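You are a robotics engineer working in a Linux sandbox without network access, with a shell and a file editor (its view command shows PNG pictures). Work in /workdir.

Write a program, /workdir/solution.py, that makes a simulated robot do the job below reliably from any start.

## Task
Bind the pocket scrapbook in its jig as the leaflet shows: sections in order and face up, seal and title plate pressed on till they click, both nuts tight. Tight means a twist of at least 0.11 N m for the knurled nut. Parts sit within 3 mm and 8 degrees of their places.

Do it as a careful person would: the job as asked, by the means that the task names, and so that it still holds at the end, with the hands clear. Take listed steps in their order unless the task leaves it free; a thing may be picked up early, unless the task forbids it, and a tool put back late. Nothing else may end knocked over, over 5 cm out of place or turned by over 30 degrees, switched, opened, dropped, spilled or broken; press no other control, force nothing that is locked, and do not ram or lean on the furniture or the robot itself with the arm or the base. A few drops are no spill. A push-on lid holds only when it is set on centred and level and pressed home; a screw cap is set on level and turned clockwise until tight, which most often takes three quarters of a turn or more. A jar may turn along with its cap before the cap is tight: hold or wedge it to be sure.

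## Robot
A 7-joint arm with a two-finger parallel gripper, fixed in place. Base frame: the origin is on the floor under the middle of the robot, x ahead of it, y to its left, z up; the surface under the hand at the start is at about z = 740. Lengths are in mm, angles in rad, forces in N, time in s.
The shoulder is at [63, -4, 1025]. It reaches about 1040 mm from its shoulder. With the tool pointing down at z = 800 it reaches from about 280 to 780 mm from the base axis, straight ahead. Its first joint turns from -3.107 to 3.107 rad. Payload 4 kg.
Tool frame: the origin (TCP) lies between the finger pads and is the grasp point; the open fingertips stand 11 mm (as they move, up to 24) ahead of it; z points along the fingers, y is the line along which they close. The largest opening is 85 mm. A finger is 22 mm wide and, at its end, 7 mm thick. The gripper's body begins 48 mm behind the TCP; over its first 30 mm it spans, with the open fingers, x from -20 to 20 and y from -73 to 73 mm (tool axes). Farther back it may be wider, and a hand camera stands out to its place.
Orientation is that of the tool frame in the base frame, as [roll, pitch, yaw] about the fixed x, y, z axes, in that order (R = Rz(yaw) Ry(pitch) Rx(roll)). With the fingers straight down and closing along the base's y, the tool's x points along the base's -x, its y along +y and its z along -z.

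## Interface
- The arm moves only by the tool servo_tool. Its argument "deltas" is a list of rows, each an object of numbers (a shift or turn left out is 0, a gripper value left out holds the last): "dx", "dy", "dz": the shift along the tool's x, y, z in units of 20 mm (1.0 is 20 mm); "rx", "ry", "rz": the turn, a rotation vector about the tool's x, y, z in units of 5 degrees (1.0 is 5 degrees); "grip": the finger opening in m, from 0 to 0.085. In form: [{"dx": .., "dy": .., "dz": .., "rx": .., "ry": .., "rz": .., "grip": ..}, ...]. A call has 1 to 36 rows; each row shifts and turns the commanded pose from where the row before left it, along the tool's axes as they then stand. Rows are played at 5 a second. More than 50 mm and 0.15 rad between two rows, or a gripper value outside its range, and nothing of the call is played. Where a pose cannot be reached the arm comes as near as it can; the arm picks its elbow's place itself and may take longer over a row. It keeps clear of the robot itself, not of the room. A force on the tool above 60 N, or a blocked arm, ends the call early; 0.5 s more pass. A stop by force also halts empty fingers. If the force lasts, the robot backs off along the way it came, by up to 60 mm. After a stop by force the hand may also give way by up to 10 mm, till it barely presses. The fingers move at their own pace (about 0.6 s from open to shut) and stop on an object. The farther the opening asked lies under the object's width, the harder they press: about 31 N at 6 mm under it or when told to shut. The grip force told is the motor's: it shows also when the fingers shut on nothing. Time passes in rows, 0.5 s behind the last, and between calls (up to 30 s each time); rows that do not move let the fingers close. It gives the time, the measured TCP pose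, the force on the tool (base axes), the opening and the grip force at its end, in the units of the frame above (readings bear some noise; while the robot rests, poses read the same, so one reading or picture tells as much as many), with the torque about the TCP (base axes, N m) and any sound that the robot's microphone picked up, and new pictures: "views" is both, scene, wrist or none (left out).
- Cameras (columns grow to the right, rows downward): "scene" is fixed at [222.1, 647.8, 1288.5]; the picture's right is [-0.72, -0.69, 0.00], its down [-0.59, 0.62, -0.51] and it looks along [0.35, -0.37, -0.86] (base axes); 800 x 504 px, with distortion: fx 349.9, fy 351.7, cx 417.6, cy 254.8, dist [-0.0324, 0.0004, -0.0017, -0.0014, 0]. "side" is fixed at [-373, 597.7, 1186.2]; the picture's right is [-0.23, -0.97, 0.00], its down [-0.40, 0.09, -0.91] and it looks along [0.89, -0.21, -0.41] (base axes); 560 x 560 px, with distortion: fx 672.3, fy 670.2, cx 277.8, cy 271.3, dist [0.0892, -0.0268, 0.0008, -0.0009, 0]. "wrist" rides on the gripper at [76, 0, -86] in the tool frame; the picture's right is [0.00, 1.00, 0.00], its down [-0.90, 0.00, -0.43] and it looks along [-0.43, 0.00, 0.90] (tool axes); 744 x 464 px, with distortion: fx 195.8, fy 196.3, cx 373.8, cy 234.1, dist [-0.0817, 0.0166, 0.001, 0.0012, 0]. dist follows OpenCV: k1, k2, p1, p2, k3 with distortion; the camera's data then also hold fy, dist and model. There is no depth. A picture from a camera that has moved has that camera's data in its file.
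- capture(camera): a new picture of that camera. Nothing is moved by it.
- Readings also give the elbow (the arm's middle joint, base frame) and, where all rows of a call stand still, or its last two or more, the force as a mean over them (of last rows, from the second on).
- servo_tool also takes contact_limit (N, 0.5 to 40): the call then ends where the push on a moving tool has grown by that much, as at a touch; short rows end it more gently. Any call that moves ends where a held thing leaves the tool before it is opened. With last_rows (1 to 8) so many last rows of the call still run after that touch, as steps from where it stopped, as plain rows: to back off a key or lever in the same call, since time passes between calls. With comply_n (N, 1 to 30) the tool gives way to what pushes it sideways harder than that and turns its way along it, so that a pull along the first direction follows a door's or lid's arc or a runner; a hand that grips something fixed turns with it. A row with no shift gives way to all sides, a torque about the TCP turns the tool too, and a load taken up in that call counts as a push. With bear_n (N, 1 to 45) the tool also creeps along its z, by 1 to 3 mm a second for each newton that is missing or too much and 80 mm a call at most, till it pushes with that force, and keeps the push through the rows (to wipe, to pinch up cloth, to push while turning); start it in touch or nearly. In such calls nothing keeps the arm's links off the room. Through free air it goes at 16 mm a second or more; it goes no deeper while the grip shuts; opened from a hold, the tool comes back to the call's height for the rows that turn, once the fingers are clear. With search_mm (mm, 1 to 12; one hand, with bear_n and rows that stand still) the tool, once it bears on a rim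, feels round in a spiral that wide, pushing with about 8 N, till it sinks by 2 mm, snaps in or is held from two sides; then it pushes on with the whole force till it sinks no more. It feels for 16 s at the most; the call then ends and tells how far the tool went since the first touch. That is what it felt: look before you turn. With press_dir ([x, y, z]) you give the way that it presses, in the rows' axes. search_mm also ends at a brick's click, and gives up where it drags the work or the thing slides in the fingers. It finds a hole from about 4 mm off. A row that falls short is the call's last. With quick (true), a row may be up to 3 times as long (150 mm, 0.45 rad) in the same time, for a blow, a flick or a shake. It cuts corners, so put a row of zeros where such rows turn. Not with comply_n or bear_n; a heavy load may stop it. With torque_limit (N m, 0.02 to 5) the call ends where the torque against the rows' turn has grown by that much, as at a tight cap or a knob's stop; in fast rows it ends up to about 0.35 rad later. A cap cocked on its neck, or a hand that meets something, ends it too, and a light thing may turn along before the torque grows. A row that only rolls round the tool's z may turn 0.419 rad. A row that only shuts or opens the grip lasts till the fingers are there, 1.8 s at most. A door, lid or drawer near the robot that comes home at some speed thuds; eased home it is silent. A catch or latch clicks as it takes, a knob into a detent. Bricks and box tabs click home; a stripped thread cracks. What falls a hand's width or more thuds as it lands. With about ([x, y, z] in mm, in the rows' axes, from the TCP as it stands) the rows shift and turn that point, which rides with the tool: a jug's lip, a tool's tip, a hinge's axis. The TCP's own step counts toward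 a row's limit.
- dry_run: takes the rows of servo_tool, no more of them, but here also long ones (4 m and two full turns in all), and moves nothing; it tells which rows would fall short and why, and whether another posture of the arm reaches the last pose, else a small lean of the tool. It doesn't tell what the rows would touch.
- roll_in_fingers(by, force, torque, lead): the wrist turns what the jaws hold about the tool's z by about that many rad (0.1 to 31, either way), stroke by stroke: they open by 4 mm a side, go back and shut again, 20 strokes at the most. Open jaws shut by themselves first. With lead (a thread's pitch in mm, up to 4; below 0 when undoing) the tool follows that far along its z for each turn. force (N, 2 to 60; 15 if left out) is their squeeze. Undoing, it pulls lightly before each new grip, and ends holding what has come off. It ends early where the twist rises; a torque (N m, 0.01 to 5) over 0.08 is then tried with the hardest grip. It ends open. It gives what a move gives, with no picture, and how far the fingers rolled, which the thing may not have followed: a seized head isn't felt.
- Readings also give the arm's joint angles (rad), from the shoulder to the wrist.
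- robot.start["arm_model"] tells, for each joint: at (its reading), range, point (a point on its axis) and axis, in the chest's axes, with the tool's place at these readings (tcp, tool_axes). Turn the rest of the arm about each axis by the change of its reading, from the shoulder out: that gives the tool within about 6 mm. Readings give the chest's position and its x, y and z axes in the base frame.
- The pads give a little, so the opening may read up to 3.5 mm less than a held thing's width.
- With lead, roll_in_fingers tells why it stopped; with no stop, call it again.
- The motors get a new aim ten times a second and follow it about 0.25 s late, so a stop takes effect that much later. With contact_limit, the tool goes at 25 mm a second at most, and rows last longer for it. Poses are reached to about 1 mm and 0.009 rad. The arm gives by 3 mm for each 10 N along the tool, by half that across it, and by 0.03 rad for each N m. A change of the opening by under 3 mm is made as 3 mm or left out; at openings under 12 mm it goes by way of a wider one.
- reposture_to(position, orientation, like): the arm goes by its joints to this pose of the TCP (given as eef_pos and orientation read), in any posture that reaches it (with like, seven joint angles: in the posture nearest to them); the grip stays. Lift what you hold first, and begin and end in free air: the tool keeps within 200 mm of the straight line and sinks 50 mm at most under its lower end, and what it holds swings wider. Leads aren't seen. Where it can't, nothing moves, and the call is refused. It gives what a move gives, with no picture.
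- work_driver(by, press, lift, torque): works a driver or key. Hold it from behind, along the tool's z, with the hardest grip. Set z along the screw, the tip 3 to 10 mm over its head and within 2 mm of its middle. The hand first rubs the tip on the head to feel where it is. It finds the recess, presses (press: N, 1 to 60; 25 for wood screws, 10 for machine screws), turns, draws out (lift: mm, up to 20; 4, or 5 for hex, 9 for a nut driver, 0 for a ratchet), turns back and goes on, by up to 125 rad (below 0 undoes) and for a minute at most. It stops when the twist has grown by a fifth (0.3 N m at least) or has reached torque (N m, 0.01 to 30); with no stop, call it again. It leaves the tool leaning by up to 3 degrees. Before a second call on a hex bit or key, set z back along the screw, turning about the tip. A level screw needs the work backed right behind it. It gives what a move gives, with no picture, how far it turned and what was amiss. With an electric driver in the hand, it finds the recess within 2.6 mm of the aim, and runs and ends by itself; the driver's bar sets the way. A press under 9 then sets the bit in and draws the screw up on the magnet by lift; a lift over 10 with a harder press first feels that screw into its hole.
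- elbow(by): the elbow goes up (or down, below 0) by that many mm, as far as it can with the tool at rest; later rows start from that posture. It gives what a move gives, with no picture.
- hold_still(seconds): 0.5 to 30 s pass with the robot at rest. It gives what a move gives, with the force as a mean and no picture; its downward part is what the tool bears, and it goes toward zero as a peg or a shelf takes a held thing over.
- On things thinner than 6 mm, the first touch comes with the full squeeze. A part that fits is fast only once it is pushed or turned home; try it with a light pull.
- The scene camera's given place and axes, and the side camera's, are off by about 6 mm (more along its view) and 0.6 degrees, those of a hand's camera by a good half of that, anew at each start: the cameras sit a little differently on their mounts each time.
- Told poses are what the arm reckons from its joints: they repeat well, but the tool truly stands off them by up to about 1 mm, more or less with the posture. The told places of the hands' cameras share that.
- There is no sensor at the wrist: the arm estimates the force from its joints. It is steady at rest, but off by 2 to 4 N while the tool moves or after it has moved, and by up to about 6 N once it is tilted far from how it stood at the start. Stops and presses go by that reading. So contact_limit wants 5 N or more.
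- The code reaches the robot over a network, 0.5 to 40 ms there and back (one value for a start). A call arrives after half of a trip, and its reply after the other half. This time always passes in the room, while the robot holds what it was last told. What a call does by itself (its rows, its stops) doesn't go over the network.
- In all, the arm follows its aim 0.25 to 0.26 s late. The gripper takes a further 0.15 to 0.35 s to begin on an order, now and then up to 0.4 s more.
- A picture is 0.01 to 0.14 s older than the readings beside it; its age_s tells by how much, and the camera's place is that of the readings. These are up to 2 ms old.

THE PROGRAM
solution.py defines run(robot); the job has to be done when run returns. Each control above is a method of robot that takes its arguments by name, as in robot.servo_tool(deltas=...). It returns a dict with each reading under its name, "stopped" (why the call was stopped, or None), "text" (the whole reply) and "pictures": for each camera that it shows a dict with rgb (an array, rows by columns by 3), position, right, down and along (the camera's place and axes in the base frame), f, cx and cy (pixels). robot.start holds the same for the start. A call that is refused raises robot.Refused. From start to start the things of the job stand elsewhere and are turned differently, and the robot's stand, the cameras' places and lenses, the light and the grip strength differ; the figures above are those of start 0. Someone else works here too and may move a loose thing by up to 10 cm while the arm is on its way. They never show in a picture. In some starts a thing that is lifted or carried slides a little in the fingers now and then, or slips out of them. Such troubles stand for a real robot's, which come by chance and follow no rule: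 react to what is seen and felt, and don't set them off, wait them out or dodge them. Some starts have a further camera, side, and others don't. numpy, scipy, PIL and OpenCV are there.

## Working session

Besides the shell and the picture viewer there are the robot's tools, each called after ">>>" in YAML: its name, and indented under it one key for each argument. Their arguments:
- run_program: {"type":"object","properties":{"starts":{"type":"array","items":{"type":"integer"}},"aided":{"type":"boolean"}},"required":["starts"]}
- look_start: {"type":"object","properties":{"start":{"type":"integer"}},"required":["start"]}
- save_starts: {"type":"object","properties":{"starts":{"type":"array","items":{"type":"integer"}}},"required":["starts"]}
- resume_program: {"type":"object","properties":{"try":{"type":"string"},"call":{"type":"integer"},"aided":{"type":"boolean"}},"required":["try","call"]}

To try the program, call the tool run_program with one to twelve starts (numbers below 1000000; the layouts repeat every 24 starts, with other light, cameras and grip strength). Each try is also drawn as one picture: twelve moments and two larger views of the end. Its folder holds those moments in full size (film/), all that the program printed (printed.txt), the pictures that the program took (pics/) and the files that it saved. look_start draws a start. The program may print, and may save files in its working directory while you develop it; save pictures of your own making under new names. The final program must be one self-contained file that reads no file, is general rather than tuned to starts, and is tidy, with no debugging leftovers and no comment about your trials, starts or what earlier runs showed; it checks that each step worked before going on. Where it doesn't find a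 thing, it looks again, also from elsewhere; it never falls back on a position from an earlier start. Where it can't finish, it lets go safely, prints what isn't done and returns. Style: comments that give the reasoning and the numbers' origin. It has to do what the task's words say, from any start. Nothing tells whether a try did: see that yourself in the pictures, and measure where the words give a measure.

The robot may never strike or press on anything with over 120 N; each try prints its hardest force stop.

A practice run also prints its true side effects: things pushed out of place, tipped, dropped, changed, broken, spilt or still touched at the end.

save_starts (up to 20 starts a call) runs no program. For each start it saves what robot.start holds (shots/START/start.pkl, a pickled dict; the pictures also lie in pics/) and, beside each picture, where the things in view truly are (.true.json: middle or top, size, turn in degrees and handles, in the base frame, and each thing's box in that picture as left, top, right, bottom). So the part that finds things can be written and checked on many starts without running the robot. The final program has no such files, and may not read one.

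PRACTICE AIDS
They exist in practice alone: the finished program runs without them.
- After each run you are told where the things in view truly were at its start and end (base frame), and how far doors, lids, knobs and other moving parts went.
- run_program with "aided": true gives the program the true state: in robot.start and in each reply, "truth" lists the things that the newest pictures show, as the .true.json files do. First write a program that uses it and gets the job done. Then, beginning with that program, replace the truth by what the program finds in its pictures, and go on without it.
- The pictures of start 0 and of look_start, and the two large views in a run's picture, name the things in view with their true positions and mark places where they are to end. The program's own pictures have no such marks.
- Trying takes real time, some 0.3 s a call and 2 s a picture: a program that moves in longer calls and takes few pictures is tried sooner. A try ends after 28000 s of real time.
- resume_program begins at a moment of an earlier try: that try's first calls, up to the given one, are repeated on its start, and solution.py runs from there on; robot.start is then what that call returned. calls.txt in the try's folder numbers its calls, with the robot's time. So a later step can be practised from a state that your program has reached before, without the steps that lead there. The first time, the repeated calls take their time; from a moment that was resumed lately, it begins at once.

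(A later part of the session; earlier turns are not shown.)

View /workdir/view/a.png

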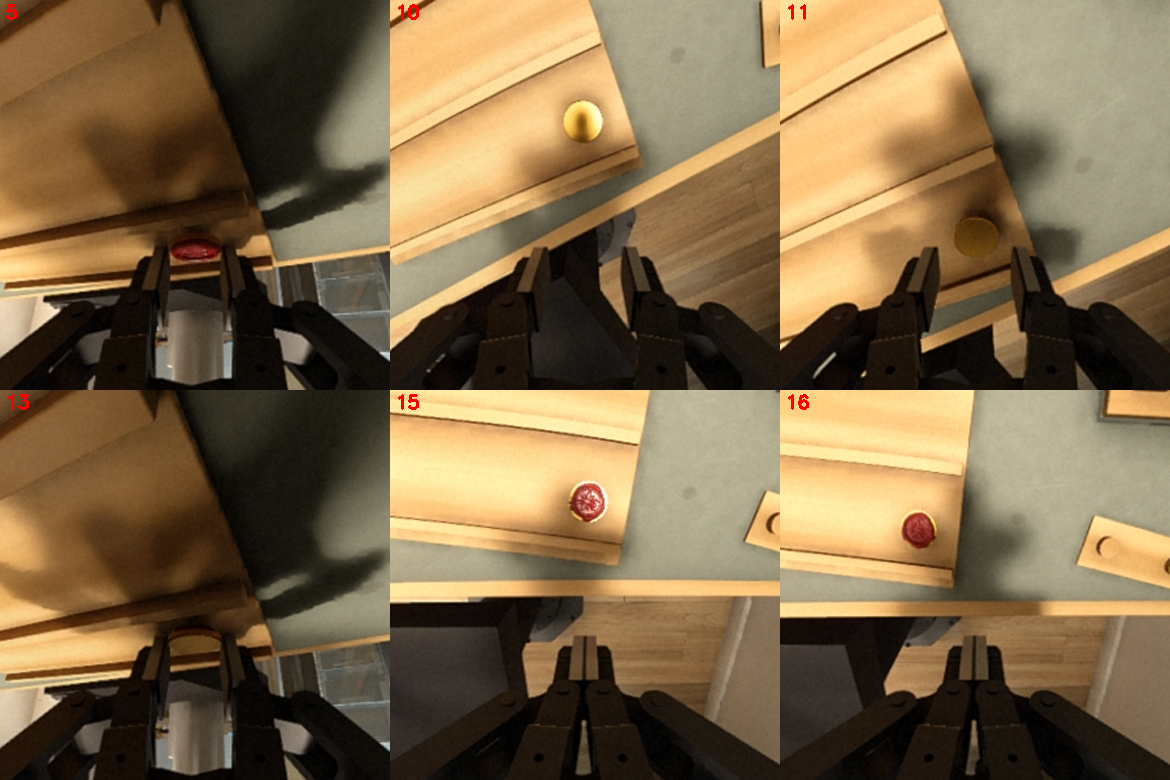

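>>> resume_program:
  try: "035_start218"
  call: 570

```text
start 218: the program ran to its end; ended at 9910 s after 1417 calls; force stops 0; side effects: none; picture: runs/044_start218/film.png
truly, at the start (base frame, mm): binding jig middle [425.0, 470.0, 751.0], turned 0.0 degrees; back cover middle [272.0, 334.0, 783.0], turned 172.0 degrees; road map section middle [628.0, 545.0, 753.0], turned 14.0 degrees; marbled section middle [71.0, 354.0, 753.0], turned -7.0 degrees; ledger section middle [667.0, 410.0, 753.0], turned 18.0 degrees; bus ticket section middle [264.0, 468.0, 753.0], turned -9.0 degrees; postage section middle [713.0, 569.0, 753.0], turned 14.0 degrees; music section middle [158.0, 342.0, 753.0], turned -7.0 degrees; blue patterned section middle [544.0, 520.0, 753.0], turned 18.0 degrees; moth section middle [90.0, 492.0, 753.0], turned -9.0 degrees; dictionary section middle [751.0, 434.0, 753.0], turned 14.0 degrees; shell section middle [177.0, 480.0, 753.0], turned -7.0 degrees; front cover middle [582.0, 386.0, 753.0], turned 16.0 degrees; brass spine strip middle [392.0, 591.0, 752.0], turned 102.0 degrees; bee seal medallion middle [396.0, 309.0, 754.0], turned -13.0 degrees; title plate middle [459.0, 295.0, 753.0], turned -13.0 degrees
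truly, at the end (base frame, mm): binding jig middle [424.0, 470.0, 751.0], turned 0.0 degrees; back cover middle [424.0, 471.0, 789.0], turned 0.0 degrees; road map section middle [423.0, 471.0, 763.0], turned 0.0 degrees; marbled section middle [423.0, 471.0, 767.0], turned 0.0 degrees; ledger section middle [423.0, 470.0, 772.0], turned 0.0 degrees; bus ticket section middle [423.0, 471.0, 776.0], turned 0.0 degrees; postage section middle [423.0, 471.0, 781.0], turned 0.0 degrees; music section middle [423.0, 471.0, 785.0], turned 0.0 degrees; blue patterned section middle [423.0, 471.0, 789.0], turned 0.0 degrees; moth section middle [423.0, 471.0, 794.0], turned 0.0 degrees; dictionary section middle [423.0, 471.0, 798.0], turned 0.0 degrees; shell section middle [424.0, 470.0, 803.0], turned -1.0 degrees; front cover middle [424.0, 471.0, 807.0], turned -1.0 degrees; brass spine strip middle [405.0, 471.0, 809.0], turned 179.0 degrees; bee seal medallion middle [585.0, 387.0, 747.0], turned 28.0 degrees; title plate middle [433.0, 495.0, 810.0], turned -1.0 degrees
the seal doesn't meet the front cover
None
the nut isn't tight
the nut isn't tight
```

```bash
cd /workdir; grep -v "note .*\[\]" runs/044_start218/log.txt | cut -c1-200 | tail -n +14
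```

```text
[833 c598 v6]   hold [ 0.35  0.   -0.11] [-0.38 -0.22 -0.03] seen [ 0.46  0.33 -0.29] sup 0.7 0.75 op 27.9
[835 c599 v6]   roomy (-180.5,-140.5,771.1 y-59.1 t66.6) tool (-169.8,-158.1,770.9 y121.8 t73.2) 63.0
[846 c602 v6]   feel put_down False above goal 0.4 side [0.31 0.48] F [-1.2, -3.1, 0.8]
[849 c604 v6] == press_on seal cpu 2
[849 c604 v6]   bookfit 2 [ 0. -0.] 0.0 sup 0.79 shown 0.92
[862 c613 v10]   note overturned seal [('(-174.3,-146.1,747.0 y-60.0 t0.0)', 0.87)]
[865 c615 v11]   note overturned seal [('(-176.9,-145.2,746.9 y-60.0 t0.0)', 0.87)]
[867 c617 v12]   locate q 0.76 (-176.8,-145.0,750.0 y-60.0 t0.0) from (-176.9,-145.2,746.9 y-60.0 t0.0)
[868 c618 v12]  grasp seal (-176.8,-145.0,750.0 y-60.0 t0.0) side 120 lean [0. 0.] roll 0 cover 6.5 open 38 at [0. 0.] doubt 2.6
[871 c620 v12]   feel reach_down True above goal 10.8 side [-0.48  0.15] F [0.1, -1.3, 0.8]
[872 c621 v12]   reach_down True (-176.8,-145.0,751.2 y-60.0 t0.0) over goal -0.0
[873 c622 v12]   grip 18 27.9 [-0.3, -0.5, -0.4]
[873 c623 v13]   hold [-0.1   0.18  0.01] [-0.14 -0.32 -0.09] seen [-0.96  0.66 -0.09] sup 0.97 0.88 op 27.9
[874 c624 v13]  SET RIGHT
[874 c624 v13]   roomy (-180.5,-140.5,750.0 y-59.1 t0.0) tool (-180.6,-140.7,767.4 y61.0 t0.4) 0.0
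[878 c626 v13]   feel put_down True above goal 5.0 side [0.36 0.16] F [-0.3, -1.0, 0.9]
[886 c631 v13]   feel reach_down True above goal 10.9 side [2.35 3.52] F [-0.7, -0.4, 2.2]
[887 c632 v13]   reach_down True (-180.5,-140.5,751.3 y-59.1 t0.0) over goal -0.4
[888 c633 v13]   grip 18 27.9 [-0.7, -1.3, 1.2]
[888 c634 v14]   hold [ 0.21 -0.37  0.26] [ 0.31  0.26 -0.  ] seen [ 0.14  0.17 -0.2 ] sup 0.77 0.81 op 27.9
[889 c635 v14]   roomy (-180.5,-140.5,769.8 y43.8 t66.6) tool (-170.0,-158.1,770.5 y120.7 t73.1) 63.0
[903 c638 v14]   feel put_down False above goal -0.3 side [-0.05  0.43] F [0.1, -3.2, 0.7]
[910 c643 v15]   note seal [('(-177.8,-148.8,746.9 y43.8 t0.0)', 0.63)]
[914 c645 v16]   note seal [('(-177.6,-148.6,746.9 y43.8 t0.0)', 0.63)]
[916 c647 v17]   locate q 0.69 (-177.5,-148.5,750.0 y59.1 t0.0) from (-177.8,-148.4,746.8 y62.7 t0.0)
[917 c648 v17]  grasp seal (-177.5,-148.5,750.0 y43.8 t0.0) side 0 lean [0. 0.] roll -16 cover 6.5 open 38 at [0. 0.] doubt 7.4
[920 c650 v17]   feel reach_down True above goal 10.6 side [0.33 0.04] F [-0.7, -1.4, 0.9]
[921 c651 v17]   reach_down True (-177.5,-148.5,751.0 y43.8 t0.0) over goal -0.2
[922 c652 v17]   grip 18 27.9 [-0.8, -1.6, 0.3]
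[922 c653 v18]   hold [-0.23  0.    0.22] [-0.09  0.11 -0.05] seen [-0.05 -0.22  0.13] sup 0.49 0.55 op 27.9
[924 c654 v18]   elbow 0.42
[928 c657 v19]   bookfit 1 [-0.46  0.82] -0.4 sup 0.84 shown 0.22
[928 c657 v19]   elbow 1.1
[933 c662 v19] SETBACK the arm can't get there
[933 c662 v19]  recover NoneType (-61.8,-72.3,797.0 y0.1 t0.1) 27.9
[934 c663 v19]   elbow 1.76
[939 c668 v19] SETBACK the arm can't get there
[939 c668 v19]   straighten swivel 1.85
[939 c668 v19]   elbow 1.85
[944 c673 v19] SETBACK the arm can't get there
[944 c673 v19]  recover NoneType (-69.1,-70.2,786.2 y0.7 t0.2) 27.9
[945 c674 v19]   elbow 1.71
[950 c679 v19] SETBACK the arm can't get there
[950 c679 v19]   straighten swivel 1.85
[950 c679 v19]   elbow 1.85
[956 c684 v19] SETBACK the arm can't get there
[956 c684 v19]  recover NoneType (-76.7,-68.4,787.0 y0.7 t0.5) 27.9
[956 c685 v19]   elbow 1.75
[961 c690 v19] SETBACK the arm can't get there
[961 c690 v19]   straighten swivel 1.85
[961 c690 v19]   elbow 1.85
[966 c695 v19] SETBACK the arm can't get there
[966 c695 v19]   elbow 1.72
[971 c700 v19] SETBACK the arm can't get there
[971 c700 v19]  recover NoneType (-82.0,-65.6,787.4 y1.1 t0.8) 27.9
[972 c701 v19]   elbow 1.69
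[977 c706 v19] SETBACK the arm can't get there
[977 c706 v19]   straighten swivel 1.85
[977 c706 v19]   elbow 1.85
[982 c711 v19] SETBACK the arm can't get there
[982 c711 v19]  recover NoneType (-85.6,-65.3,786.9 y1.1 t1.3) 27.5
[983 c712 v19]   elbow 1.73
[988 c717 v19] SETBACK the arm can't get there
[988 c717 v19]   straighten swivel 1.87
[988 c717 v19]   elbow 1.87
[993 c722 v19] SETBACK the arm can't get there
[993 c722 v19]  recover NoneType (-88.0,-64.2,786.5 y1.1 t1.3) 27.5
[994 c723 v19]   elbow 1.73
[999 c728 v19] SETBACK the arm can't get there
[999 c728 v19]   straighten swivel 1.86
[999 c728 v19]   elbow 1.86
[1004 c733 v19] SETBACK the arm can't get there
[1004 c733 v19]   elbow 1.69
[1008 c738 v19] SETBACK the arm can't get there
[1008 c738 v19]  recover NoneType (-88.6,-63.1,787.6 y1.1 t1.3) 27.5
[1009 c739 v19]   elbow 1.72
[1014 c744 v19] SETBACK the arm can't get there
[1014 c744 v19]   straighten swivel 1.86
[1014 c744 v19]   elbow 1.86
[1019 c749 v19] SETBACK the arm can't get there
[1019 c749 v19]  recover NoneType (-92.1,-63.0,787.7 y1.1 t1.6) 27.5
[1020 c750 v19]   elbow 1.68
[1025 c755 v19] SETBACK the arm can't get there
[1025 c755 v19]   straighten swivel 1.85
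[1025 c755 v19]   elbow 1.85
[1030 c760 v19] SETBACK the arm can't get there
[1030 c760 v19]  recover NoneType (-95.9,-62.4,787.1 y1.2 t1.6) 27.5
[1031 c761 v19]   elbow 1.72
[1036 c766 v19] SETBACK the arm can't get there
[1036 c766 v19]   straighten swivel 1.86
[1036 c766 v19]   elbow 1.86
[1042 c771 v19] SETBACK the arm can't get there
[1042 c771 v19]   elbow 1.78
[1046 c776 v19] SETBACK the arm can't get there
[1046 c776 v19]  recover NoneType (-96.9,-59.7,787.6 y1.8 t1.6) 27.5
[1047 c777 v19]   elbow 1.69
[1052 c782 v19] SETBACK the arm can't get there
[1052 c782 v19]   straighten swivel 1.85
[1052 c782 v19]   elbow 1.85
[1057 c787 v19] SETBACK the arm can't get there
[1057 c787 v19]  recover NoneType (-99.6,-60.5,787.2 y1.8 t2.0) 27.5
[1058 c788 v19]   elbow 1.7
[1063 c793 v19] SETBACK the arm can't get there
[1063 c793 v19]   straighten swivel 1.87
[1063 c793 v19]   elbow 1.87
[1069 c798 v19] SETBACK the arm can't get there
[1069 c798 v19]  recover NoneType (-102.9,-59.5,787.0 y1.8 t2.0) 27.5
[1070 c799 v19]   elbow 1.7
[1074 c804 v19] SETBACK the arm can't get there
[1074 c804 v19]   straighten swivel 1.85
[1074 c804 v19]   elbow 1.85
[1080 c809 v19] SETBACK the arm can't get there
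[1080 c809 v19]   elbow 1.72
[1084 c814 v19] SETBACK the arm can't get there
[1084 c814 v19]  recover NoneType (-102.3,-57.8,787.5 y1.6 t2.1) 27.5
[1085 c815 v19]   elbow 1.69
[1090 c820 v19] SETBACK the arm can't get there
[1090 c820 v19]   straighten swivel 1.86
[1090 c820 v19]   elbow 1.86
[1095 c825 v19] SETBACK the arm can't get there
[1095 c825 v19]  recover NoneType (-105.6,-57.9,786.7 y2.2 t2.3) 27.5
[1096 c826 v19]   elbow 1.71
[1101 c831 v19] SETBACK the arm can't get there
[1101 c831 v19]   straighten swivel 1.85
[1101 c831 v19]   elbow 1.85
[1106 c836 v19] SETBACK the arm can't get there
[1106 c836 v19]  recover NoneType (-108.3,-56.8,786.8 y1.8 t2.7) 27.5
[1107 c837 v19]   elbow 1.7
[1112 c842 v19] SETBACK the arm can't get there
[1112 c842 v19]   straighten swivel 1.87
[1112 c842 v19]   elbow 1.87
[1117 c847 v19] SETBACK the arm can't get there
[1117 c847 v19]   elbow 1.68
[1122 c852 v19] SETBACK the arm can't get there
[1122 c852 v19]  recover NoneType (-104.9,-54.9,788.4 y2.3 t2.5) 27.5
[1122 c853 v19]   elbow 1.65
[1127 c858 v19] SETBACK the arm can't get there
[1127 c858 v19]   straighten swivel 1.86
[1127 c858 v19]   elbow 1.86
[1133 c863 v19] SETBACK the arm can't get there
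[1133 c863 v19]  recover NoneType (-107.8,-54.0,787.0 y2.3 t2.5) 27.5
[1134 c864 v19]   elbow 1.69
[1138 c869 v19] SETBACK the arm can't get there
[1138 c869 v19]   straighten swivel 1.86
[1138 c869 v19]   elbow 1.86
[1144 c874 v19] SETBACK the arm can't get there
[1144 c874 v19]  recover NoneType (-110.9,-54.1,788.1 y2.3 t2.7) 27.5
[1144 c875 v19]   elbow 1.67
[1149 c880 v19] SETBACK the arm can't get there
[1149 c880 v19]   straighten swivel 1.85
[1149 c880 v19]   elbow 1.85
[1154 c885 v19] SETBACK the arm can't get there
[1154 c885 v19]   elbow 1.66
[1159 c890 v19] SETBACK the arm can't get there
[1159 c890 v19]  recover NoneType (-109.2,-53.0,788.2 y2.4 t2.8) 27.5
[1160 c891 v19]   elbow 1.66
[1165 c896 v19] SETBACK the arm can't get there
[1165 c896 v19]   straighten swivel 1.87
[1165 c896 v19]   elbow 1.87
[1170 c901 v19] SETBACK the arm can't get there
[1170 c901 v19]  recover NoneType (-110.8,-52.9,787.6 y2.4 t2.7) 27.5
[1171 c902 v19]   elbow 1.7
[1175 c907 v19] SETBACK the arm can't get there
[1175 c907 v19]   straighten swivel 1.86
[1175 c907 v19]   elbow 1.86
[1181 c912 v19] SETBACK the arm can't get there
[1181 c912 v19]  recover NoneType (-112.4,-52.8,787.7 y2.4 t3.0) 27.5
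[1182 c913 v19]   elbow 1.65
[1186 c918 v19] SETBACK the arm can't get there
[1186 c918 v19]   straighten swivel 1.87
[1186 c918 v19]   elbow 1.87
[1191 c923 v19] SETBACK the arm can't get there
[1191 c923 v19]   elbow 1.66
[1196 c928 v19] SETBACK the arm can't get there
[1196 c928 v19]  recover NoneType (-111.1,-50.5,787.7 y2.9 t3.1) 25.8
[1197 c929 v19]   elbow 1.65
[1202 c934 v19] SETBACK the arm can't get there
[1202 c934 v19]   straighten swivel 1.87
[1202 c934 v19]   elbow 1.87
[1207 c939 v19] SETBACK the arm can't get there
[1207 c939 v19]  recover NoneType (-112.6,-50.3,787.5 y3.0 t2.9) 25.8
[1208 c940 v19]   elbow 1.69
[1212 c945 v19] SETBACK the arm can't get there
[1212 c945 v19]   straighten swivel 1.87
[1212 c945 v19]   elbow 1.87
[1217 c950 v19] SETBACK the arm can't get there
[1217 c950 v19]  recover NoneType (-114.7,-50.2,787.2 y3.0 t3.2) 25.8
[1218 c951 v19]   elbow 1.69
[1223 c956 v19] SETBACK the arm can't get there
[1223 c956 v19]   straighten swivel 1.87
[1223 c956 v19]   elbow 1.87
[1228 c961 v19] SETBACK the arm can't get there
[1228 c961 v19]   elbow 1.72
[1233 c966 v19] SETBACK the arm can't get there
[1233 c966 v19]  recover NoneType (-113.6,-49.3,787.6 y3.0 t3.2) 25.8
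[1234 c967 v19]   elbow 1.66
[1238 c972 v19] SETBACK the arm can't get there
[1238 c972 v19]   straighten swivel 1.87
[1238 c972 v19]   elbow 1.87
[1244 c977 v19] SETBACK the arm can't get there
[1244 c977 v19]  recover NoneType (-115.8,-48.8,787.5 y2.9 t3.1) 25.8
[1245 c978 v19]   elbow 1.68
[1249 c983 v19] SETBACK the arm can't get there
[1249 c983 v19]   straighten swivel 1.87
[1249 c983 v19]   elbow 1.87
[1255 c988 v19] SETBACK the arm can't get there
[1255 c988 v19]  recover NoneType (-117.5,-49.5,788.6 y3.0 t3.1) 25.8
[1256 c989 v19]   elbow 1.72
[1260 c994 v19] SETBACK the arm can't get there
[1260 c994 v19]   straighten swivel 1.87
[1260 c994 v19]   elbow 1.87
[1266 c999 v19] SETBACK the arm can't get there
[1266 c999 v19]   elbow 1.68
[1270 c1004 v19] SETBACK the arm can't get there
[1270 c1004 v19]  recover NoneType (-115.4,-48.0,788.4 y3.4 t3.5) 25.5
[1271 c1005 v19]   elbow 1.65
[1276 c1010 v19] SETBACK the arm can't get there
[1276 c1010 v19]   straighten swivel 1.87
[1276 c1010 v19]   elbow 1.87
[1281 c1015 v19] SETBACK the arm can't get there
[1281 c1015 v19]  recover NoneType (-117.2,-48.3,787.8 y3.4 t3.5) 25.5
[1282 c1016 v19]   elbow 1.66
[1286 c1021 v19] SETBACK the arm can't get there
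[1286 c1021 v19]   straighten swivel 1.87
[1286 c1021 v19]   elbow 1.87
[1291 c1026 v19] STOP stopped in row 3: the held thing left the tool; the commanded pose is now the measured one (-117.7,-49.2,836.0 y3.4 t3.5) [-0.8, -1.1, -1.3] 17.3
[1291 c1026 v19] HEARD ['heard: thud'] [-0.8, -1.1, -1.3]
[1291 c1026 v19] SETBACK stopped in row 3: the held thing left the tool; the commanded pose is now the measured one
[1291 c1026 v19]  recover NoneType (-117.7,-49.2,836.0 y3.4 t3.5) 17.3
[1293 c1027 v19]   elbow 1.73
[1297 c1032 v19] SETBACK the arm can't get there
[1297 c1032 v19]  recover NoneType (-113.5,-47.3,862.0 y3.2 t3.3) 70.4
[1298 c1033 v19]   elbow 1.89
[1302 c1038 v19] SETBACK the arm can't get there
[1317 c1039 v19]   straighten swivel -0.03
[1321 c1043 v21]   bookfit 2 [0.05 0.15] -0.3 sup 0.75 shown 0.92
[1325 c1045 v22]   note seal [('(-119.1,-47.2,747.0 y3.3 t0.0)', 0.47)]
[1332 c1047 v23]   note seal [('(-119.7,-47.8,747.0 y3.3 t0.0)', 0.56)]
[1334 c1049 v24]   locate q 0.46 (-119.8,-47.8,747.0 y-37.5 t0.0) from (-119.7,-47.8,747.0 y-34.4 t0.0)
[1335 c1050 v24]  grasp seal (-119.8,-47.8,747.0 y3.3 t0.0) side 0 lean [0. 0.] roll -57 cover 3.5 open 38 at [0. 0.] doubt 8.7
[1338 c1052 v24]   feel reach_down True above goal 10.8 side [ 0.2 -0.1] F [-0.6, -0.3, 0.7]
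[1339 c1053 v24]   reach_down True (-119.8,-47.8,748.2 y3.3 t0.0) over goal -0.1
[1340 c1054 v24]   grip 18 25.8 [-0.2, -0.1, -0.3]
[1340 c1055 v25]   hold MOVED [-0.26 -0.28 -6.16] [ 0.24 -0.14 -0.22] seen [-0.26 -0.28 -6.16] sup 0.39 0.63 op 25.8
[1342 c1057 v26]   bookfit 1 [-0.33 -0.16] -0.1 sup 0.79 shown 0.56
[1347 c1059 v27]   hold [-0.26 -0.28 -6.16] [ 0.24 -0.14 -0.22] seen [-0.26 -0.28 -6.16] sup 0.6 0.63 op 25.5
[1347 c1059 v27]   bookfit 1 [ 0.87 -0.4 ] -0.0 sup 0.75 shown 0.52
[1349 c1061 v27]   offer (0, 0, 0) (10.2,-23.4,847.5 y0.4 t0.4) goal (10.3,-23.2,841.6 y0.3 t0.3)
[1351 c1062 v27]   feel press_on False above goal 2.0 side [ 0.22 -0.24] F [0.1, -1.2, 3.0]
[1354 c1065 v28]   hold [-0.26 -0.28 -6.16] [ 0.24 -0.14 -0.22] seen [-0.26 -0.28 -6.16] sup 0.55 0.61 op 25.5
[1354 c1065 v28]   bookfit 1 [ 0.45 -0.34] 0.2 sup 0.72 shown 0.52
[1355 c1066 v28]   offer (0, 0, 0) (10.4,-23.2,847.3 y0.4 t0.2) goal (10.3,-23.2,841.6 y0.3 t0.3)
[1357 c1067 v28]   feel press_on False above goal 1.8 side [0.22 0.16] F [0.8, -2.2, 5.1]
[1359 c1070 v29]   hold [-0.26 -0.28 -6.16] [ 0.24 -0.14 -0.22] seen [-0.26 -0.28 -6.16] sup 0.51 0.54 op 25.5
[1359 c1070 v29]   bookfit 1 [ 0.62 -0.46] -0.2 sup 0.72 shown 0.52
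[1362 c1072 v29]   offer (0, 0, 0) (10.2,-23.5,847.3 y0.4 t0.3) goal (10.3,-23.2,841.6 y0.3 t0.3)
[1363 c1073 v29]   feel press_on False above goal 2.0 side [0.32 0.56] F [-1.5, -0.6, 3.3]
[1364 c1074 v29] SETBACK the seal doesn't meet the front cover
[1364 c1074 v29]  recover NoneType (9.9,-23.1,855.3 y0.4 t0.3) 25.5
[1372 c1077 v29]   feel put_down False above goal 0.4 side [0.49 0.03] F [-0.1, -0.3, 0.8]
[1374 c1079 v29]  SET ASIDE at (157.3,-83.5,750.0 y16.0 t0.0)
[1374 c1079 v29] RESULT the seal doesn't meet the front cover
[1374 c1079 v29] == thread brass strip cpu 17
[1380 c1084 v31]   bookfit 2 [0.01 0.28] 0.2 sup 0.78 shown 0.97
[1443 c1094 v36]   note brass strip [('(-32.7,121.6,754.4 y-77.8 t0.1)', 0.97), ('(238.0,135.4,774.5 y-75.7 t3.2)', 0.54)]
[1459 c1096 v37]   note brass strip [('(-32.6,121.3,754.0 y-78.0 t0.4)', 0.97)]
[1462 c1098 v38]   locate q 0.87 (-32.8,121.5,754.2 y-78.0 t0.0) from (-32.6,121.3,754.0 y-78.0 t0.4)
[1463 c1099 v38]  grasp brass strip (-32.8,121.5,754.2 y-78.0 t0.0) side 90 lean [0. 0.] roll -49 cover 7.5 open 25 at [0. 0.] doubt 0.6
[1466 c1101 v38]   feel reach_down True above goal 6.0 side [0.18 0.19] F [0.4, -1.0, 0.5]
[1468 c1103 v38]   grip 6 16.0 [0.5, -0.9, -1.2]
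[1468 c1104 v39]   hold [-0.22  0.26  0.51] [-0.47 -0.02  0.44] sup 0.93 0.93 op 16.0
[1470 c1106 v40]   bookfit 1 [-0.36 -1.71] 0.0 sup 0.86 shown 0.89
[1477 c1108 v41]   hold [-0.22  0.26  0.51] [-0.47 -0.02  0.44] sup 0.8 0.83 op 16.0
[1477 c1108 v41]   bookfit 1 [ 0.04 -0.4 ] 0.2 sup 0.74 shown 0.41
< truncated lines 275-504 >
...4 y-152.5 t0.2) [-3.0, -1.8, 8.3] False
[5627 c1601 v65]   feel nut_is_on False above goal -1.1 side [-0.38  0.36] F [-0.7, -0.3, -1.3]
[5630 c1603 v65]   NUT IS ON
[5678 c1606 v65]   roll (-20.4,36.1,841.6 y174.3 t0.3) [-0.31, -0.26, -0.06] ['fingers rolled: 10.001', 'strokes: 5']
[5725 c1608 v65]   roll (-20.2,35.9,843.0 y141.2 t0.4) [-0.46, -0.4, -0.09] ['fingers rolled: 10.001', 'strokes: 5']
[5776 c1614 v65]   roll (-18.8,35.4,841.8 y108.0 t0.2) [-0.28, -0.27, -0.11] ['fingers rolled: 10.001', 'strokes: 5']
[5824 c1618 v65]   roll (-20.2,36.2,841.8 y75.0 t0.3) [-0.45, -0.29, -0.25] ['fingers rolled: 10.001', 'strokes: 4']
[5879 c1620 v65]   roll (-20.6,35.5,841.9 y-138.0 t0.2) [-0.61, -0.19, -0.18] ['fingers rolled: 10.001', 'strokes: 5']
[5928 c1624 v65]   roll (-19.0,35.9,842.0 y-171.5 t0.3) [-0.36, -0.29, -0.17] ['fingers rolled: 10.001', 'strokes: 5']
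[5974 c1626 v65]   roll (-20.3,35.5,840.9 y155.8 t0.2) [-0.21, -0.18, -0.13] ['fingers rolled: 10.001', 'strokes: 5']
[5974 c1626 v65] SETBACK the nut isn't tight
[5974 c1626 v65]  recover NoneType (-20.3,35.5,840.9 y155.8 t0.2) 23.1
[5980 c1629 v65]   feel touch True above goal 4.9 side [0.12 0.36] F [-0.4, 0.4, -1.0]
[5980 c1629 v65]  TOUCH 0.9
[5981 c1630 v65]   bear 8 (-19.5,36.5,846.4 y155.8 t0.2) [-2.4, -2.0, 8.8] False
[5985 c1633 v65]   feel nut_is_on False above goal -0.6 side [-0.08  0.06] F [-0.2, 1.2, -1.5]
[5988 c1635 v65]   NUT IS ON
[6038 c1640 v65]   roll (-20.5,36.3,841.7 y122.4 t0.3) [-0.39, -0.12, -0.19] ['fingers rolled: 10.001', 'strokes: 5']
[6084 c1642 v65]   roll (-20.0,35.8,841.8 y89.2 t0.2) [-0.32, -0.06, -0.1] ['fingers rolled: 10.001', 'strokes: 4']
[6130 c1644 v65]   roll (-20.5,35.7,841.5 y56.1 t0.2) [-0.24, -0.07, -0.33] ['fingers rolled: 10.001', 'strokes: 4']
[6185 c1646 v65]   roll (-20.4,35.7,841.1 y-157.2 t0.6) [-0.51, -0.2, -0.24] ['fingers rolled: 10.001', 'strokes: 5']
[6233 c1649 v65]   roll (-20.1,34.9,842.0 y169.5 t0.1) [-0.37, -0.23, -0.22] ['fingers rolled: 10.001', 'strokes: 5']
[6280 c1651 v65]   roll (-19.6,35.1,842.1 y136.3 t0.4) [-0.48, -0.39, -0.23] ['fingers rolled: 10.001', 'strokes: 5']
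[6326 c1653 v65]   roll (-19.3,35.7,842.2 y103.1 t0.7) [-0.1, -0.19, -0.23] ['fingers rolled: 10.001', 'strokes: 5']
[6326 c1653 v65] SETBACK the nut isn't tight
[6326 c1653 v65]  recover NoneType (-19.3,35.7,842.2 y103.1 t0.7) 23.1
[6331 c1656 v65]   feel touch True above goal 4.7 side [ 0.52 -0.94] F [-1.0, -0.4, -0.7]
[6331 c1656 v65]  TOUCH 0.7
[6332 c1657 v65]   bear 8 (-19.1,35.2,846.2 y103.1 t0.2) [-2.9, -2.8, 9.4] False
[6337 c1660 v65]   feel nut_is_on False above goal -0.1 side [-0.08  0.26] F [-1.3, 0.6, -1.5]
[6340 c1662 v65]   NUT IS ON
[6386 c1664 v65]   roll (-18.5,35.5,842.0 y70.2 t0.4) [-0.34, -0.24, -0.08] ['fingers rolled: 10.001', 'strokes: 4']
[6443 c1668 v65]   roll (-19.0,36.2,841.9 y-142.7 t0.4) [-0.39, -0.14, -0.12] ['fingers rolled: 10.001', 'strokes: 5']
[6489 c1670 v65]   roll (-19.9,36.3,841.5 y-175.5 t0.5) [-0.46, 0.02, -0.12] ['fingers rolled: 10.001', 'strokes: 5']
[6536 c1672 v65]   roll (-20.7,36.0,842.2 y151.6 t0.5) [-0.21, 0.08, -0.34] ['fingers rolled: 10.001', 'strokes: 5']
[6583 c1675 v65]   roll (-20.3,35.5,841.5 y118.6 t0.2) [-0.36, -0.12, -0.31] ['fingers rolled: 10.001', 'strokes: 5']
[6630 c1678 v65]   roll (-20.0,35.8,842.2 y85.8 t0.0) [-0.27, -0.02, -0.19] ['fingers rolled: 10.001', 'strokes: 4']
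[6677 c1680 v65]   roll (-19.4,34.7,840.8 y52.5 t0.6) [-0.34, -0.26, -0.13] ['fingers rolled: 10.001', 'strokes: 4']
[6677 c1680 v65] SETBACK the nut isn't tight
[6677 c1680 v65]  recover NoneType (-19.4,34.7,840.8 y52.5 t0.6) 24.1
[6682 c1683 v65]   feel touch True above goal 4.7 side [ 0.32 -0.44] F [0.6, 0.1, -1.1]
[6682 c1683 v65]  TOUCH 0.7
[6683 c1684 v65]   bear 8 (-19.3,35.7,846.2 y52.5 t0.2) [-1.4, -2.1, 9.0] False
[6687 c1687 v65]   feel nut_is_on False above goal 0.3 side [0.82 0.46] F [-1.2, 0.0, -1.5]
[6691 c1689 v65]   NUT IS ON
[6751 c1696 v65]   roll (-20.5,35.8,841.9 y-160.7 t0.4) [-0.2, -0.36, -0.18] ['fingers rolled: 10.001', 'strokes: 5']
[6801 c1701 v65]   roll (-20.2,34.4,841.7 y166.2 t0.3) [-0.31, 0.1, -0.1] ['fingers rolled: 10.001', 'strokes: 5']
[6847 c1703 v65]   roll (-19.8,34.6,842.2 y132.7 t0.4) [-0.13, -0.35, -0.12] ['fingers rolled: 10.001', 'strokes: 5']
[6897 c1708 v65]   roll (-20.3,35.1,841.9 y100.0 t0.3) [-0.52, -0.09, -0.14] ['fingers rolled: 10.001', 'strokes: 5']
[6943 c1710 v65]   roll (-20.1,35.3,841.7 y66.4 t0.4) [-0.24, -0.24, -0.17] ['fingers rolled: 10.001', 'strokes: 4']
[7000 c1713 v65]   roll (-19.7,35.8,840.1 y-147.0 t0.6) [-0.24, -0.07, -0.15] ['fingers rolled: 10.001', 'strokes: 5']
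[7049 c1717 v65]   roll (-19.7,36.3,842.4 y179.8 t0.3) [-0.29, -0.22, -0.22] ['fingers rolled: 10.001', 'strokes: 5']
[7049 c1717 v65] SETBACK the nut isn't tight
[7049 c1717 v65]  recover NoneType (-19.7,36.3,842.4 y179.8 t0.3) 24.1
[7054 c1720 v65]   feel touch True above goal 4.8 side [0.02 0.06] F [-0.8, -0.3, -1.0]
[7054 c1720 v65]  TOUCH 0.8
[7056 c1721 v65]   bear 8 (-19.7,36.2,846.3 y179.8 t0.1) [-2.9, -3.0, 8.9] False
[7060 c1724 v65]   feel nut_is_on False above goal -0.7 side [0.22 0.06] F [-1.2, 0.5, -1.4]
[7062 c1726 v65]   NUT IS ON
[7112 c1731 v65]   roll (-19.7,35.6,842.1 y147.1 t0.4) [-0.13, -0.03, -0.14] ['fingers rolled: 10.001', 'strokes: 5']
[7159 c1733 v65]   roll (-19.7,35.3,841.7 y114.1 t0.6) [-0.28, 0.01, -0.1] ['fingers rolled: 10.001', 'strokes: 5']
[7206 c1735 v65]   roll (-20.8,34.9,841.6 y81.2 t0.2) [-0.27, 0.24, -0.24] ['fingers rolled: 10.001', 'strokes: 4']
[7261 c1737 v65]   roll (-19.9,35.4,842.1 y-132.0 t0.6) [-0.36, -0.05, -0.14] ['fingers rolled: 10.001', 'strokes: 5']
[7309 c1740 v65]   roll (-20.2,35.4,840.6 y-164.9 t0.0) [-0.16, 0.14, -0.15] ['fingers rolled: 10.001', 'strokes: 5']
[7358 c1743 v65]   roll (-19.9,35.5,842.5 y161.1 t0.6) [-0.36, -0.17, -0.14] ['fingers rolled: 10.001', 'strokes: 5']
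[7404 c1745 v65]   roll (-20.2,36.1,841.3 y128.3 t0.5) [-0.4, -0.29, -0.18] ['fingers rolled: 10.001', 'strokes: 5']
[7404 c1745 v65] SETBACK the nut isn't tight
[7404 c1745 v65]  recover NoneType (-20.2,36.1,841.3 y128.3 t0.5) 24.1
[7410 c1748 v65]   feel touch True above goal 4.5 side [-0.28 -0.34] F [-0.5, 0.2, -0.3]
[7410 c1748 v65]  TOUCH 0.5
[7411 c1749 v65]   bear 8 (-19.9,35.9,846.0 y128.3 t0.3) [-2.1, -1.7, 8.3] False
[7415 c1752 v65]   feel nut_is_on False above goal 0.1 side [-0.28 -0.24] F [0.0, -0.2, -1.9]
[7418 c1754 v65]   NUT IS ON
[7464 c1756 v65]   roll (-19.5,36.3,842.0 y94.7 t0.7) [-0.17, -0.04, -0.16] ['fingers rolled: 10.001', 'strokes: 4']
[7512 c1760 v65]   roll (-19.0,35.9,842.5 y61.6 t0.4) [-0.07, -0.21, -0.18] ['fingers rolled: 10.001', 'strokes: 4']
[7570 c1764 v65]   roll (-19.0,35.3,841.0 y-151.3 t0.3) [-0.16, 0.04, -0.08] ['fingers rolled: 10.001', 'strokes: 5']
[7616 c1766 v65]   roll (-19.7,35.8,842.5 y175.0 t0.4) [-0.46, -0.19, -0.1] ['fingers rolled: 10.001', 'strokes: 5']
[7663 c1768 v65]   roll (-19.4,36.0,841.3 y141.6 t0.4) [-0.45, -0.43, -0.21] ['fingers rolled: 10.001', 'strokes: 5']
[7712 c1772 v65]   roll (-20.4,35.5,842.0 y108.7 t0.4) [-0.29, -0.2, -0.2] ['fingers rolled: 10.001', 'strokes: 5']
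[7757 c1774 v65]   roll (-19.8,35.9,841.6 y75.2 t0.4) [-0.25, 0.06, -0.16] ['fingers rolled: 10.001', 'strokes: 4']
[7757 c1774 v65] SETBACK the nut isn't tight
[7757 c1774 v65]  recover NoneType (-19.8,35.9,841.6 y75.2 t0.4) 24.1
[7762 c1777 v65]   feel touch True above goal 4.6 side [-0.38  0.06] F [0.0, -0.2, -0.9]
[7762 c1777 v65]  TOUCH 0.6
[7764 c1778 v65]   bear 8 (-20.0,36.3,846.1 y75.2 t0.3) [-1.6, -2.1, 7.8] False
[7768 c1781 v65]   feel nut_is_on False above goal -0.7 side [ 0.12 -0.24] F [-0.1, -0.1, -1.4]
[7771 c1783 v65]   NUT IS ON
[7826 c1785 v65]   roll (-19.2,35.0,841.5 y-137.9 t0.4) [-0.35, 0.06, -0.27] ['fingers rolled: 10.001', 'strokes: 5']
[7873 c1787 v65]   roll (-19.2,34.7,841.3 y-171.2 t0.0) [-0.31, -0.11, -0.29] ['fingers rolled: 10.001', 'strokes: 5']
[7921 c1791 v65]   roll (-19.9,35.2,841.7 y155.8 t0.5) [-0.21, 0.1, -0.24] ['fingers rolled: 10.001', 'strokes: 5']
[7971 c1796 v65]   roll (-20.8,35.3,841.9 y122.3 t0.0) [-0.43, 0.09, -0.26] ['fingers rolled: 10.001', 'strokes: 5']
[8018 c1799 v65]   roll (-20.0,35.1,842.1 y89.5 t0.3) [-0.26, -0.13, -0.15] ['fingers rolled: 10.001', 'strokes: 4']
[8064 c1801 v65]   roll (-19.8,36.3,841.4 y56.7 t0.1) [-0.23, 0.0, -0.16] ['fingers rolled: 10.001', 'strokes: 4']
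[8119 c1803 v65]   roll (-20.6,35.8,841.3 y-156.3 t0.6) [-0.37, -0.22, -0.05] ['fingers rolled: 10.001', 'strokes: 5']
[8119 c1803 v65] SETBACK the nut isn't tight
[8119 c1803 v65]  recover NoneType (-20.6,35.8,841.3 y-156.3 t0.6) 24.1
[8124 c1806 v65]   feel touch True above goal 4.8 side [-0.38  0.36] F [-2.4, 0.2, 0.0]
[8124 c1806 v65]  TOUCH 0.8
[8126 c1807 v65]   bear 8 (-19.9,36.5,846.3 y-156.3 t0.1) [-4.0, -2.0, 8.1] False
[8130 c1810 v65]   feel nut_is_on False above goal -0.1 side [0.02 0.46] F [-0.7, 0.5, -1.8]
[8133 c1812 v65]   NUT IS ON
[8180 c1814 v65]   roll (-20.7,35.3,842.6 y170.8 t0.3) [-0.37, 0.02, -0.21] ['fingers rolled: 10.001', 'strokes: 5']
[8229 c1818 v65]   roll (-20.0,36.1,841.3 y137.5 t0.4) [-0.31, 0.17, -0.1] ['fingers rolled: 10.001', 'strokes: 5']
[8278 c1823 v65]   roll (-19.0,36.2,842.5 y104.7 t0.6) [-0.38, 0.1, -0.19] ['fingers rolled: 10.001', 'strokes: 5']
[8325 c1825 v65]   roll (-19.8,35.2,842.3 y71.3 t0.6) [-0.56, 0.11, -0.1] ['fingers rolled: 10.001', 'strokes: 4']
[8380 c1827 v65]   roll (-19.5,36.0,840.9 y-142.1 t0.5) [-0.19, 0.12, 0.04] ['fingers rolled: 10.001', 'strokes: 5']
[8430 c1832 v65]   roll (-20.2,35.1,841.5 y-175.1 t0.1) [-0.19, 0.17, -0.15] ['fingers rolled: 10.001', 'strokes: 5']
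[8477 c1835 v65]   roll (-20.6,35.6,840.8 y151.7 t0.6) [-0.35, 0.14, -0.09] ['fingers rolled: 10.001', 'strokes: 5']
[8477 c1835 v65] SETBACK the nut isn't tight
[8477 c1835 v65]  recover NoneType (-20.6,35.6,840.8 y151.7 t0.6) 24.1
[8483 c1838 v65]   feel touch True above goal 4.8 side [-0.48 -0.04] F [-0.3, -0.2, -0.3]
[8483 c1838 v65]  TOUCH 0.8
[8484 c1839 v65]   bear 8 (-20.1,36.1,846.3 y151.8 t0.3) [-1.7, -2.1, 8.1] False
[8488 c1842 v65]   feel nut_is_on False above goal -0.2 side [-0.58 -0.24] F [-0.4, 0.7, -0.6]
[8491 c1844 v65]   NUT IS ON
[8538 c1847 v65]   roll (-18.8,35.9,841.9 y118.5 t0.2) [-0.21, 0.11, -0.09] ['fingers rolled: 10.001', 'strokes: 5']
[8584 c1849 v65]   roll (-19.9,36.4,841.8 y85.5 t0.1) [-0.55, -0.05, -0.21] ['fingers rolled: 10.001', 'strokes: 4']
[8630 c1851 v65]   roll (-20.3,35.5,842.1 y52.5 t0.3) [-0.27, -0.08, -0.28] ['fingers rolled: 10.001', 'strokes: 4']
[8688 c1856 v65]   roll (-20.2,35.9,841.1 y-160.6 t0.6) [-0.38, 0.06, -0.16] ['fingers rolled: 10.001', 'strokes: 5']
[8737 c1860 v65]   roll (-19.9,36.1,842.4 y166.1 t0.5) [-0.58, 0.13, -0.11] ['fingers rolled: 10.001', 'strokes: 5']
[8784 c1862 v65]   roll (-20.6,36.0,841.8 y132.4 t0.4) [-0.49, 0.02, -0.19] ['fingers rolled: 10.001', 'strokes: 5']
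[8830 c1864 v65]   roll (-20.1,36.2,841.8 y99.6 t0.2) [-0.23, 0.08, -0.16] ['fingers rolled: 10.001', 'strokes: 4']
[8830 c1864 v65] SETBACK the nut isn't tight
[8830 c1864 v65]  recover NoneType (-20.1,36.2,841.8 y99.6 t0.2) 23.1
[8835 c1867 v65]   feel touch True above goal 4.8 side [-0.28 -0.14] F [0.1, 1.7, 0.3]
[8835 c1867 v65]  TOUCH 0.8
[8836 c1868 v65]   bear 8 (-19.9,36.0,846.3 y99.6 t0.5) [-1.5, -0.2, 8.8] False
[8841 c1871 v65]   feel nut_is_on False above goal 0.3 side [-0.98 -0.44] F [-0.3, 1.1, -1.6]
[8844 c1873 v65]   NUT IS ON
[8890 c1876 v65]   roll (-18.6,36.2,842.5 y66.6 t0.6) [-0.39, 0.01, -0.01] ['fingers rolled: 10.001', 'strokes: 4']
[8950 c1882 v65]   roll (-19.4,36.4,842.4 y-147.3 t0.1) [-0.49, -0.01, -0.12] ['fingers rolled: 10.001', 'strokes: 5']
[8998 c1885 v65]   roll (-20.7,36.3,841.8 y179.5 t0.2) [-0.33, 0.22, -0.31] ['fingers rolled: 10.001', 'strokes: 5']
[9047 c1888 v65]   roll (-19.3,35.1,842.3 y145.9 t0.3) [-0.47, 0.37, 0.01] ['fingers rolled: 10.001', 'strokes: 5']
[9093 c1890 v65]   roll (-20.9,35.3,841.4 y112.4 t0.6) [-0.54, 0.21, -0.12] ['fingers rolled: 10.001', 'strokes: 5']
[9140 c1893 v65]   roll (-20.6,34.7,842.0 y79.3 t0.2) [-0.04, 0.19, -0.14] ['fingers rolled: 10.001', 'strokes: 4']
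[9195 c1895 v65]   roll (-20.2,34.5,841.6 y-133.6 t0.5) [-0.21, 0.01, -0.18] ['fingers rolled: 10.001', 'strokes: 5']
[9195 c1895 v65] SETBACK the nut isn't tight
[9195 c1895 v65]  recover NoneType (-20.2,34.5,841.6 y-133.6 t0.5) 24.1
[9200 c1898 v65]   feel touch True above goal 4.8 side [-0.38  0.16] F [0.3, 1.2, -0.8]
[9200 c1898 v65]  TOUCH 0.8
[9202 c1899 v65]   bear 8 (-20.0,36.3,846.3 y-133.5 t0.1) [-1.9, -1.6, 9.0] False
[9206 c1902 v65]   feel nut_is_on False above goal -0.5 side [ 0.12 -0.34] F [0.8, 0.4, -0.6]
[9209 c1904 v65]   NUT IS ON
[9258 c1909 v65]   roll (-19.8,35.9,841.7 y-167.3 t0.6) [-0.34, 0.0, -0.07] ['fingers rolled: 10.001', 'strokes: 5']
[9305 c1911 v65]   roll (-20.5,35.5,841.0 y159.6 t0.3) [-0.28, 0.09, -0.05] ['fingers rolled: 10.001', 'strokes: 5']
[9351 c1913 v65]   roll (-20.0,35.6,841.8 y126.3 t0.2) [-0.3, 0.14, -0.25] ['fingers rolled: 10.001', 'strokes: 5']
[9397 c1915 v65]   roll (-20.3,36.0,841.9 y92.9 t0.3) [-0.36, 0.23, -0.08] ['fingers rolled: 10.001', 'strokes: 4']
[9443 c1917 v65]   roll (-21.3,35.3,841.9 y59.2 t0.1) [-0.21, 0.03, -0.26] ['fingers rolled: 10.001', 'strokes: 4']
[9500 c1921 v65]   roll (-19.5,34.7,842.3 y-153.9 t0.2) [-0.33, 0.0, -0.15] ['fingers rolled: 10.001', 'strokes: 5']
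[9547 c1923 v65]   roll (-19.8,35.5,841.6 y173.4 t0.5) [-0.41, 0.23, -0.05] ['fingers rolled: 10.001', 'strokes: 5']
[9547 c1923 v65] SETBACK the nut isn't tight
[9547 c1923 v65]  recover NoneType (-19.8,35.5,841.6 y173.4 t0.5) 24.1
[9552 c1926 v65]   feel touch True above goal 4.7 side [-0.08  0.26] F [1.8, 0.6, -0.7]
[9552 c1926 v65]  TOUCH 0.7
[9554 c1927 v65]   bear 8 (-19.7,36.5,846.2 y173.4 t0.2) [0.3, -1.4, 7.7] False
[9558 c1930 v65]   feel nut_is_on False above goal 0.3 side [0.22 0.66] F [2.1, 1.0, -1.5]
[9561 c1932 v65]   NUT IS ON
[9608 c1935 v65]   roll (-20.5,35.5,842.3 y140.2 t0.5) [-0.5, 0.12, -0.08] ['fingers rolled: 10.001', 'strokes: 5']
[9656 c1938 v65]   roll (-19.7,35.3,841.8 y106.9 t0.1) [-0.23, 0.36, -0.26] ['fingers rolled: 10.001', 'strokes: 5']
[9704 c1942 v65]   roll (-19.6,35.1,841.7 y73.8 t0.3) [-0.42, 0.53, 0.0] ['fingers rolled: 10.001', 'strokes: 4']
[9762 c1946 v65]   roll (-19.2,35.6,842.3 y-139.5 t0.2) [-0.49, 0.14, -0.19] ['fingers rolled: 10.001', 'strokes: 5']
[9810 c1949 v65]   roll (-19.5,36.1,841.8 y-172.6 t0.5) [-0.35, 0.42, -0.19] ['fingers rolled: 10.001', 'strokes: 5']
[9858 c1953 v65]   roll (-20.6,36.4,842.0 y154.2 t0.4) [-0.35, 0.44, -0.32] ['fingers rolled: 10.001', 'strokes: 5']
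[9905 c1955 v65]   roll (-20.7,36.2,841.9 y120.9 t0.4) [-0.44, 0.37, -0.07] ['fingers rolled: 10.001', 'strokes: 5']
[9905 c1955 v65] SETBACK the nut isn't tight
[9905 c1955 v65]  recover NoneType (-20.7,36.2,841.9 y120.9 t0.4) 23.1
[9906 c1956 v65] RESULT the nut isn't tight
[9906 c1956 v65]   elbow 0.81
```

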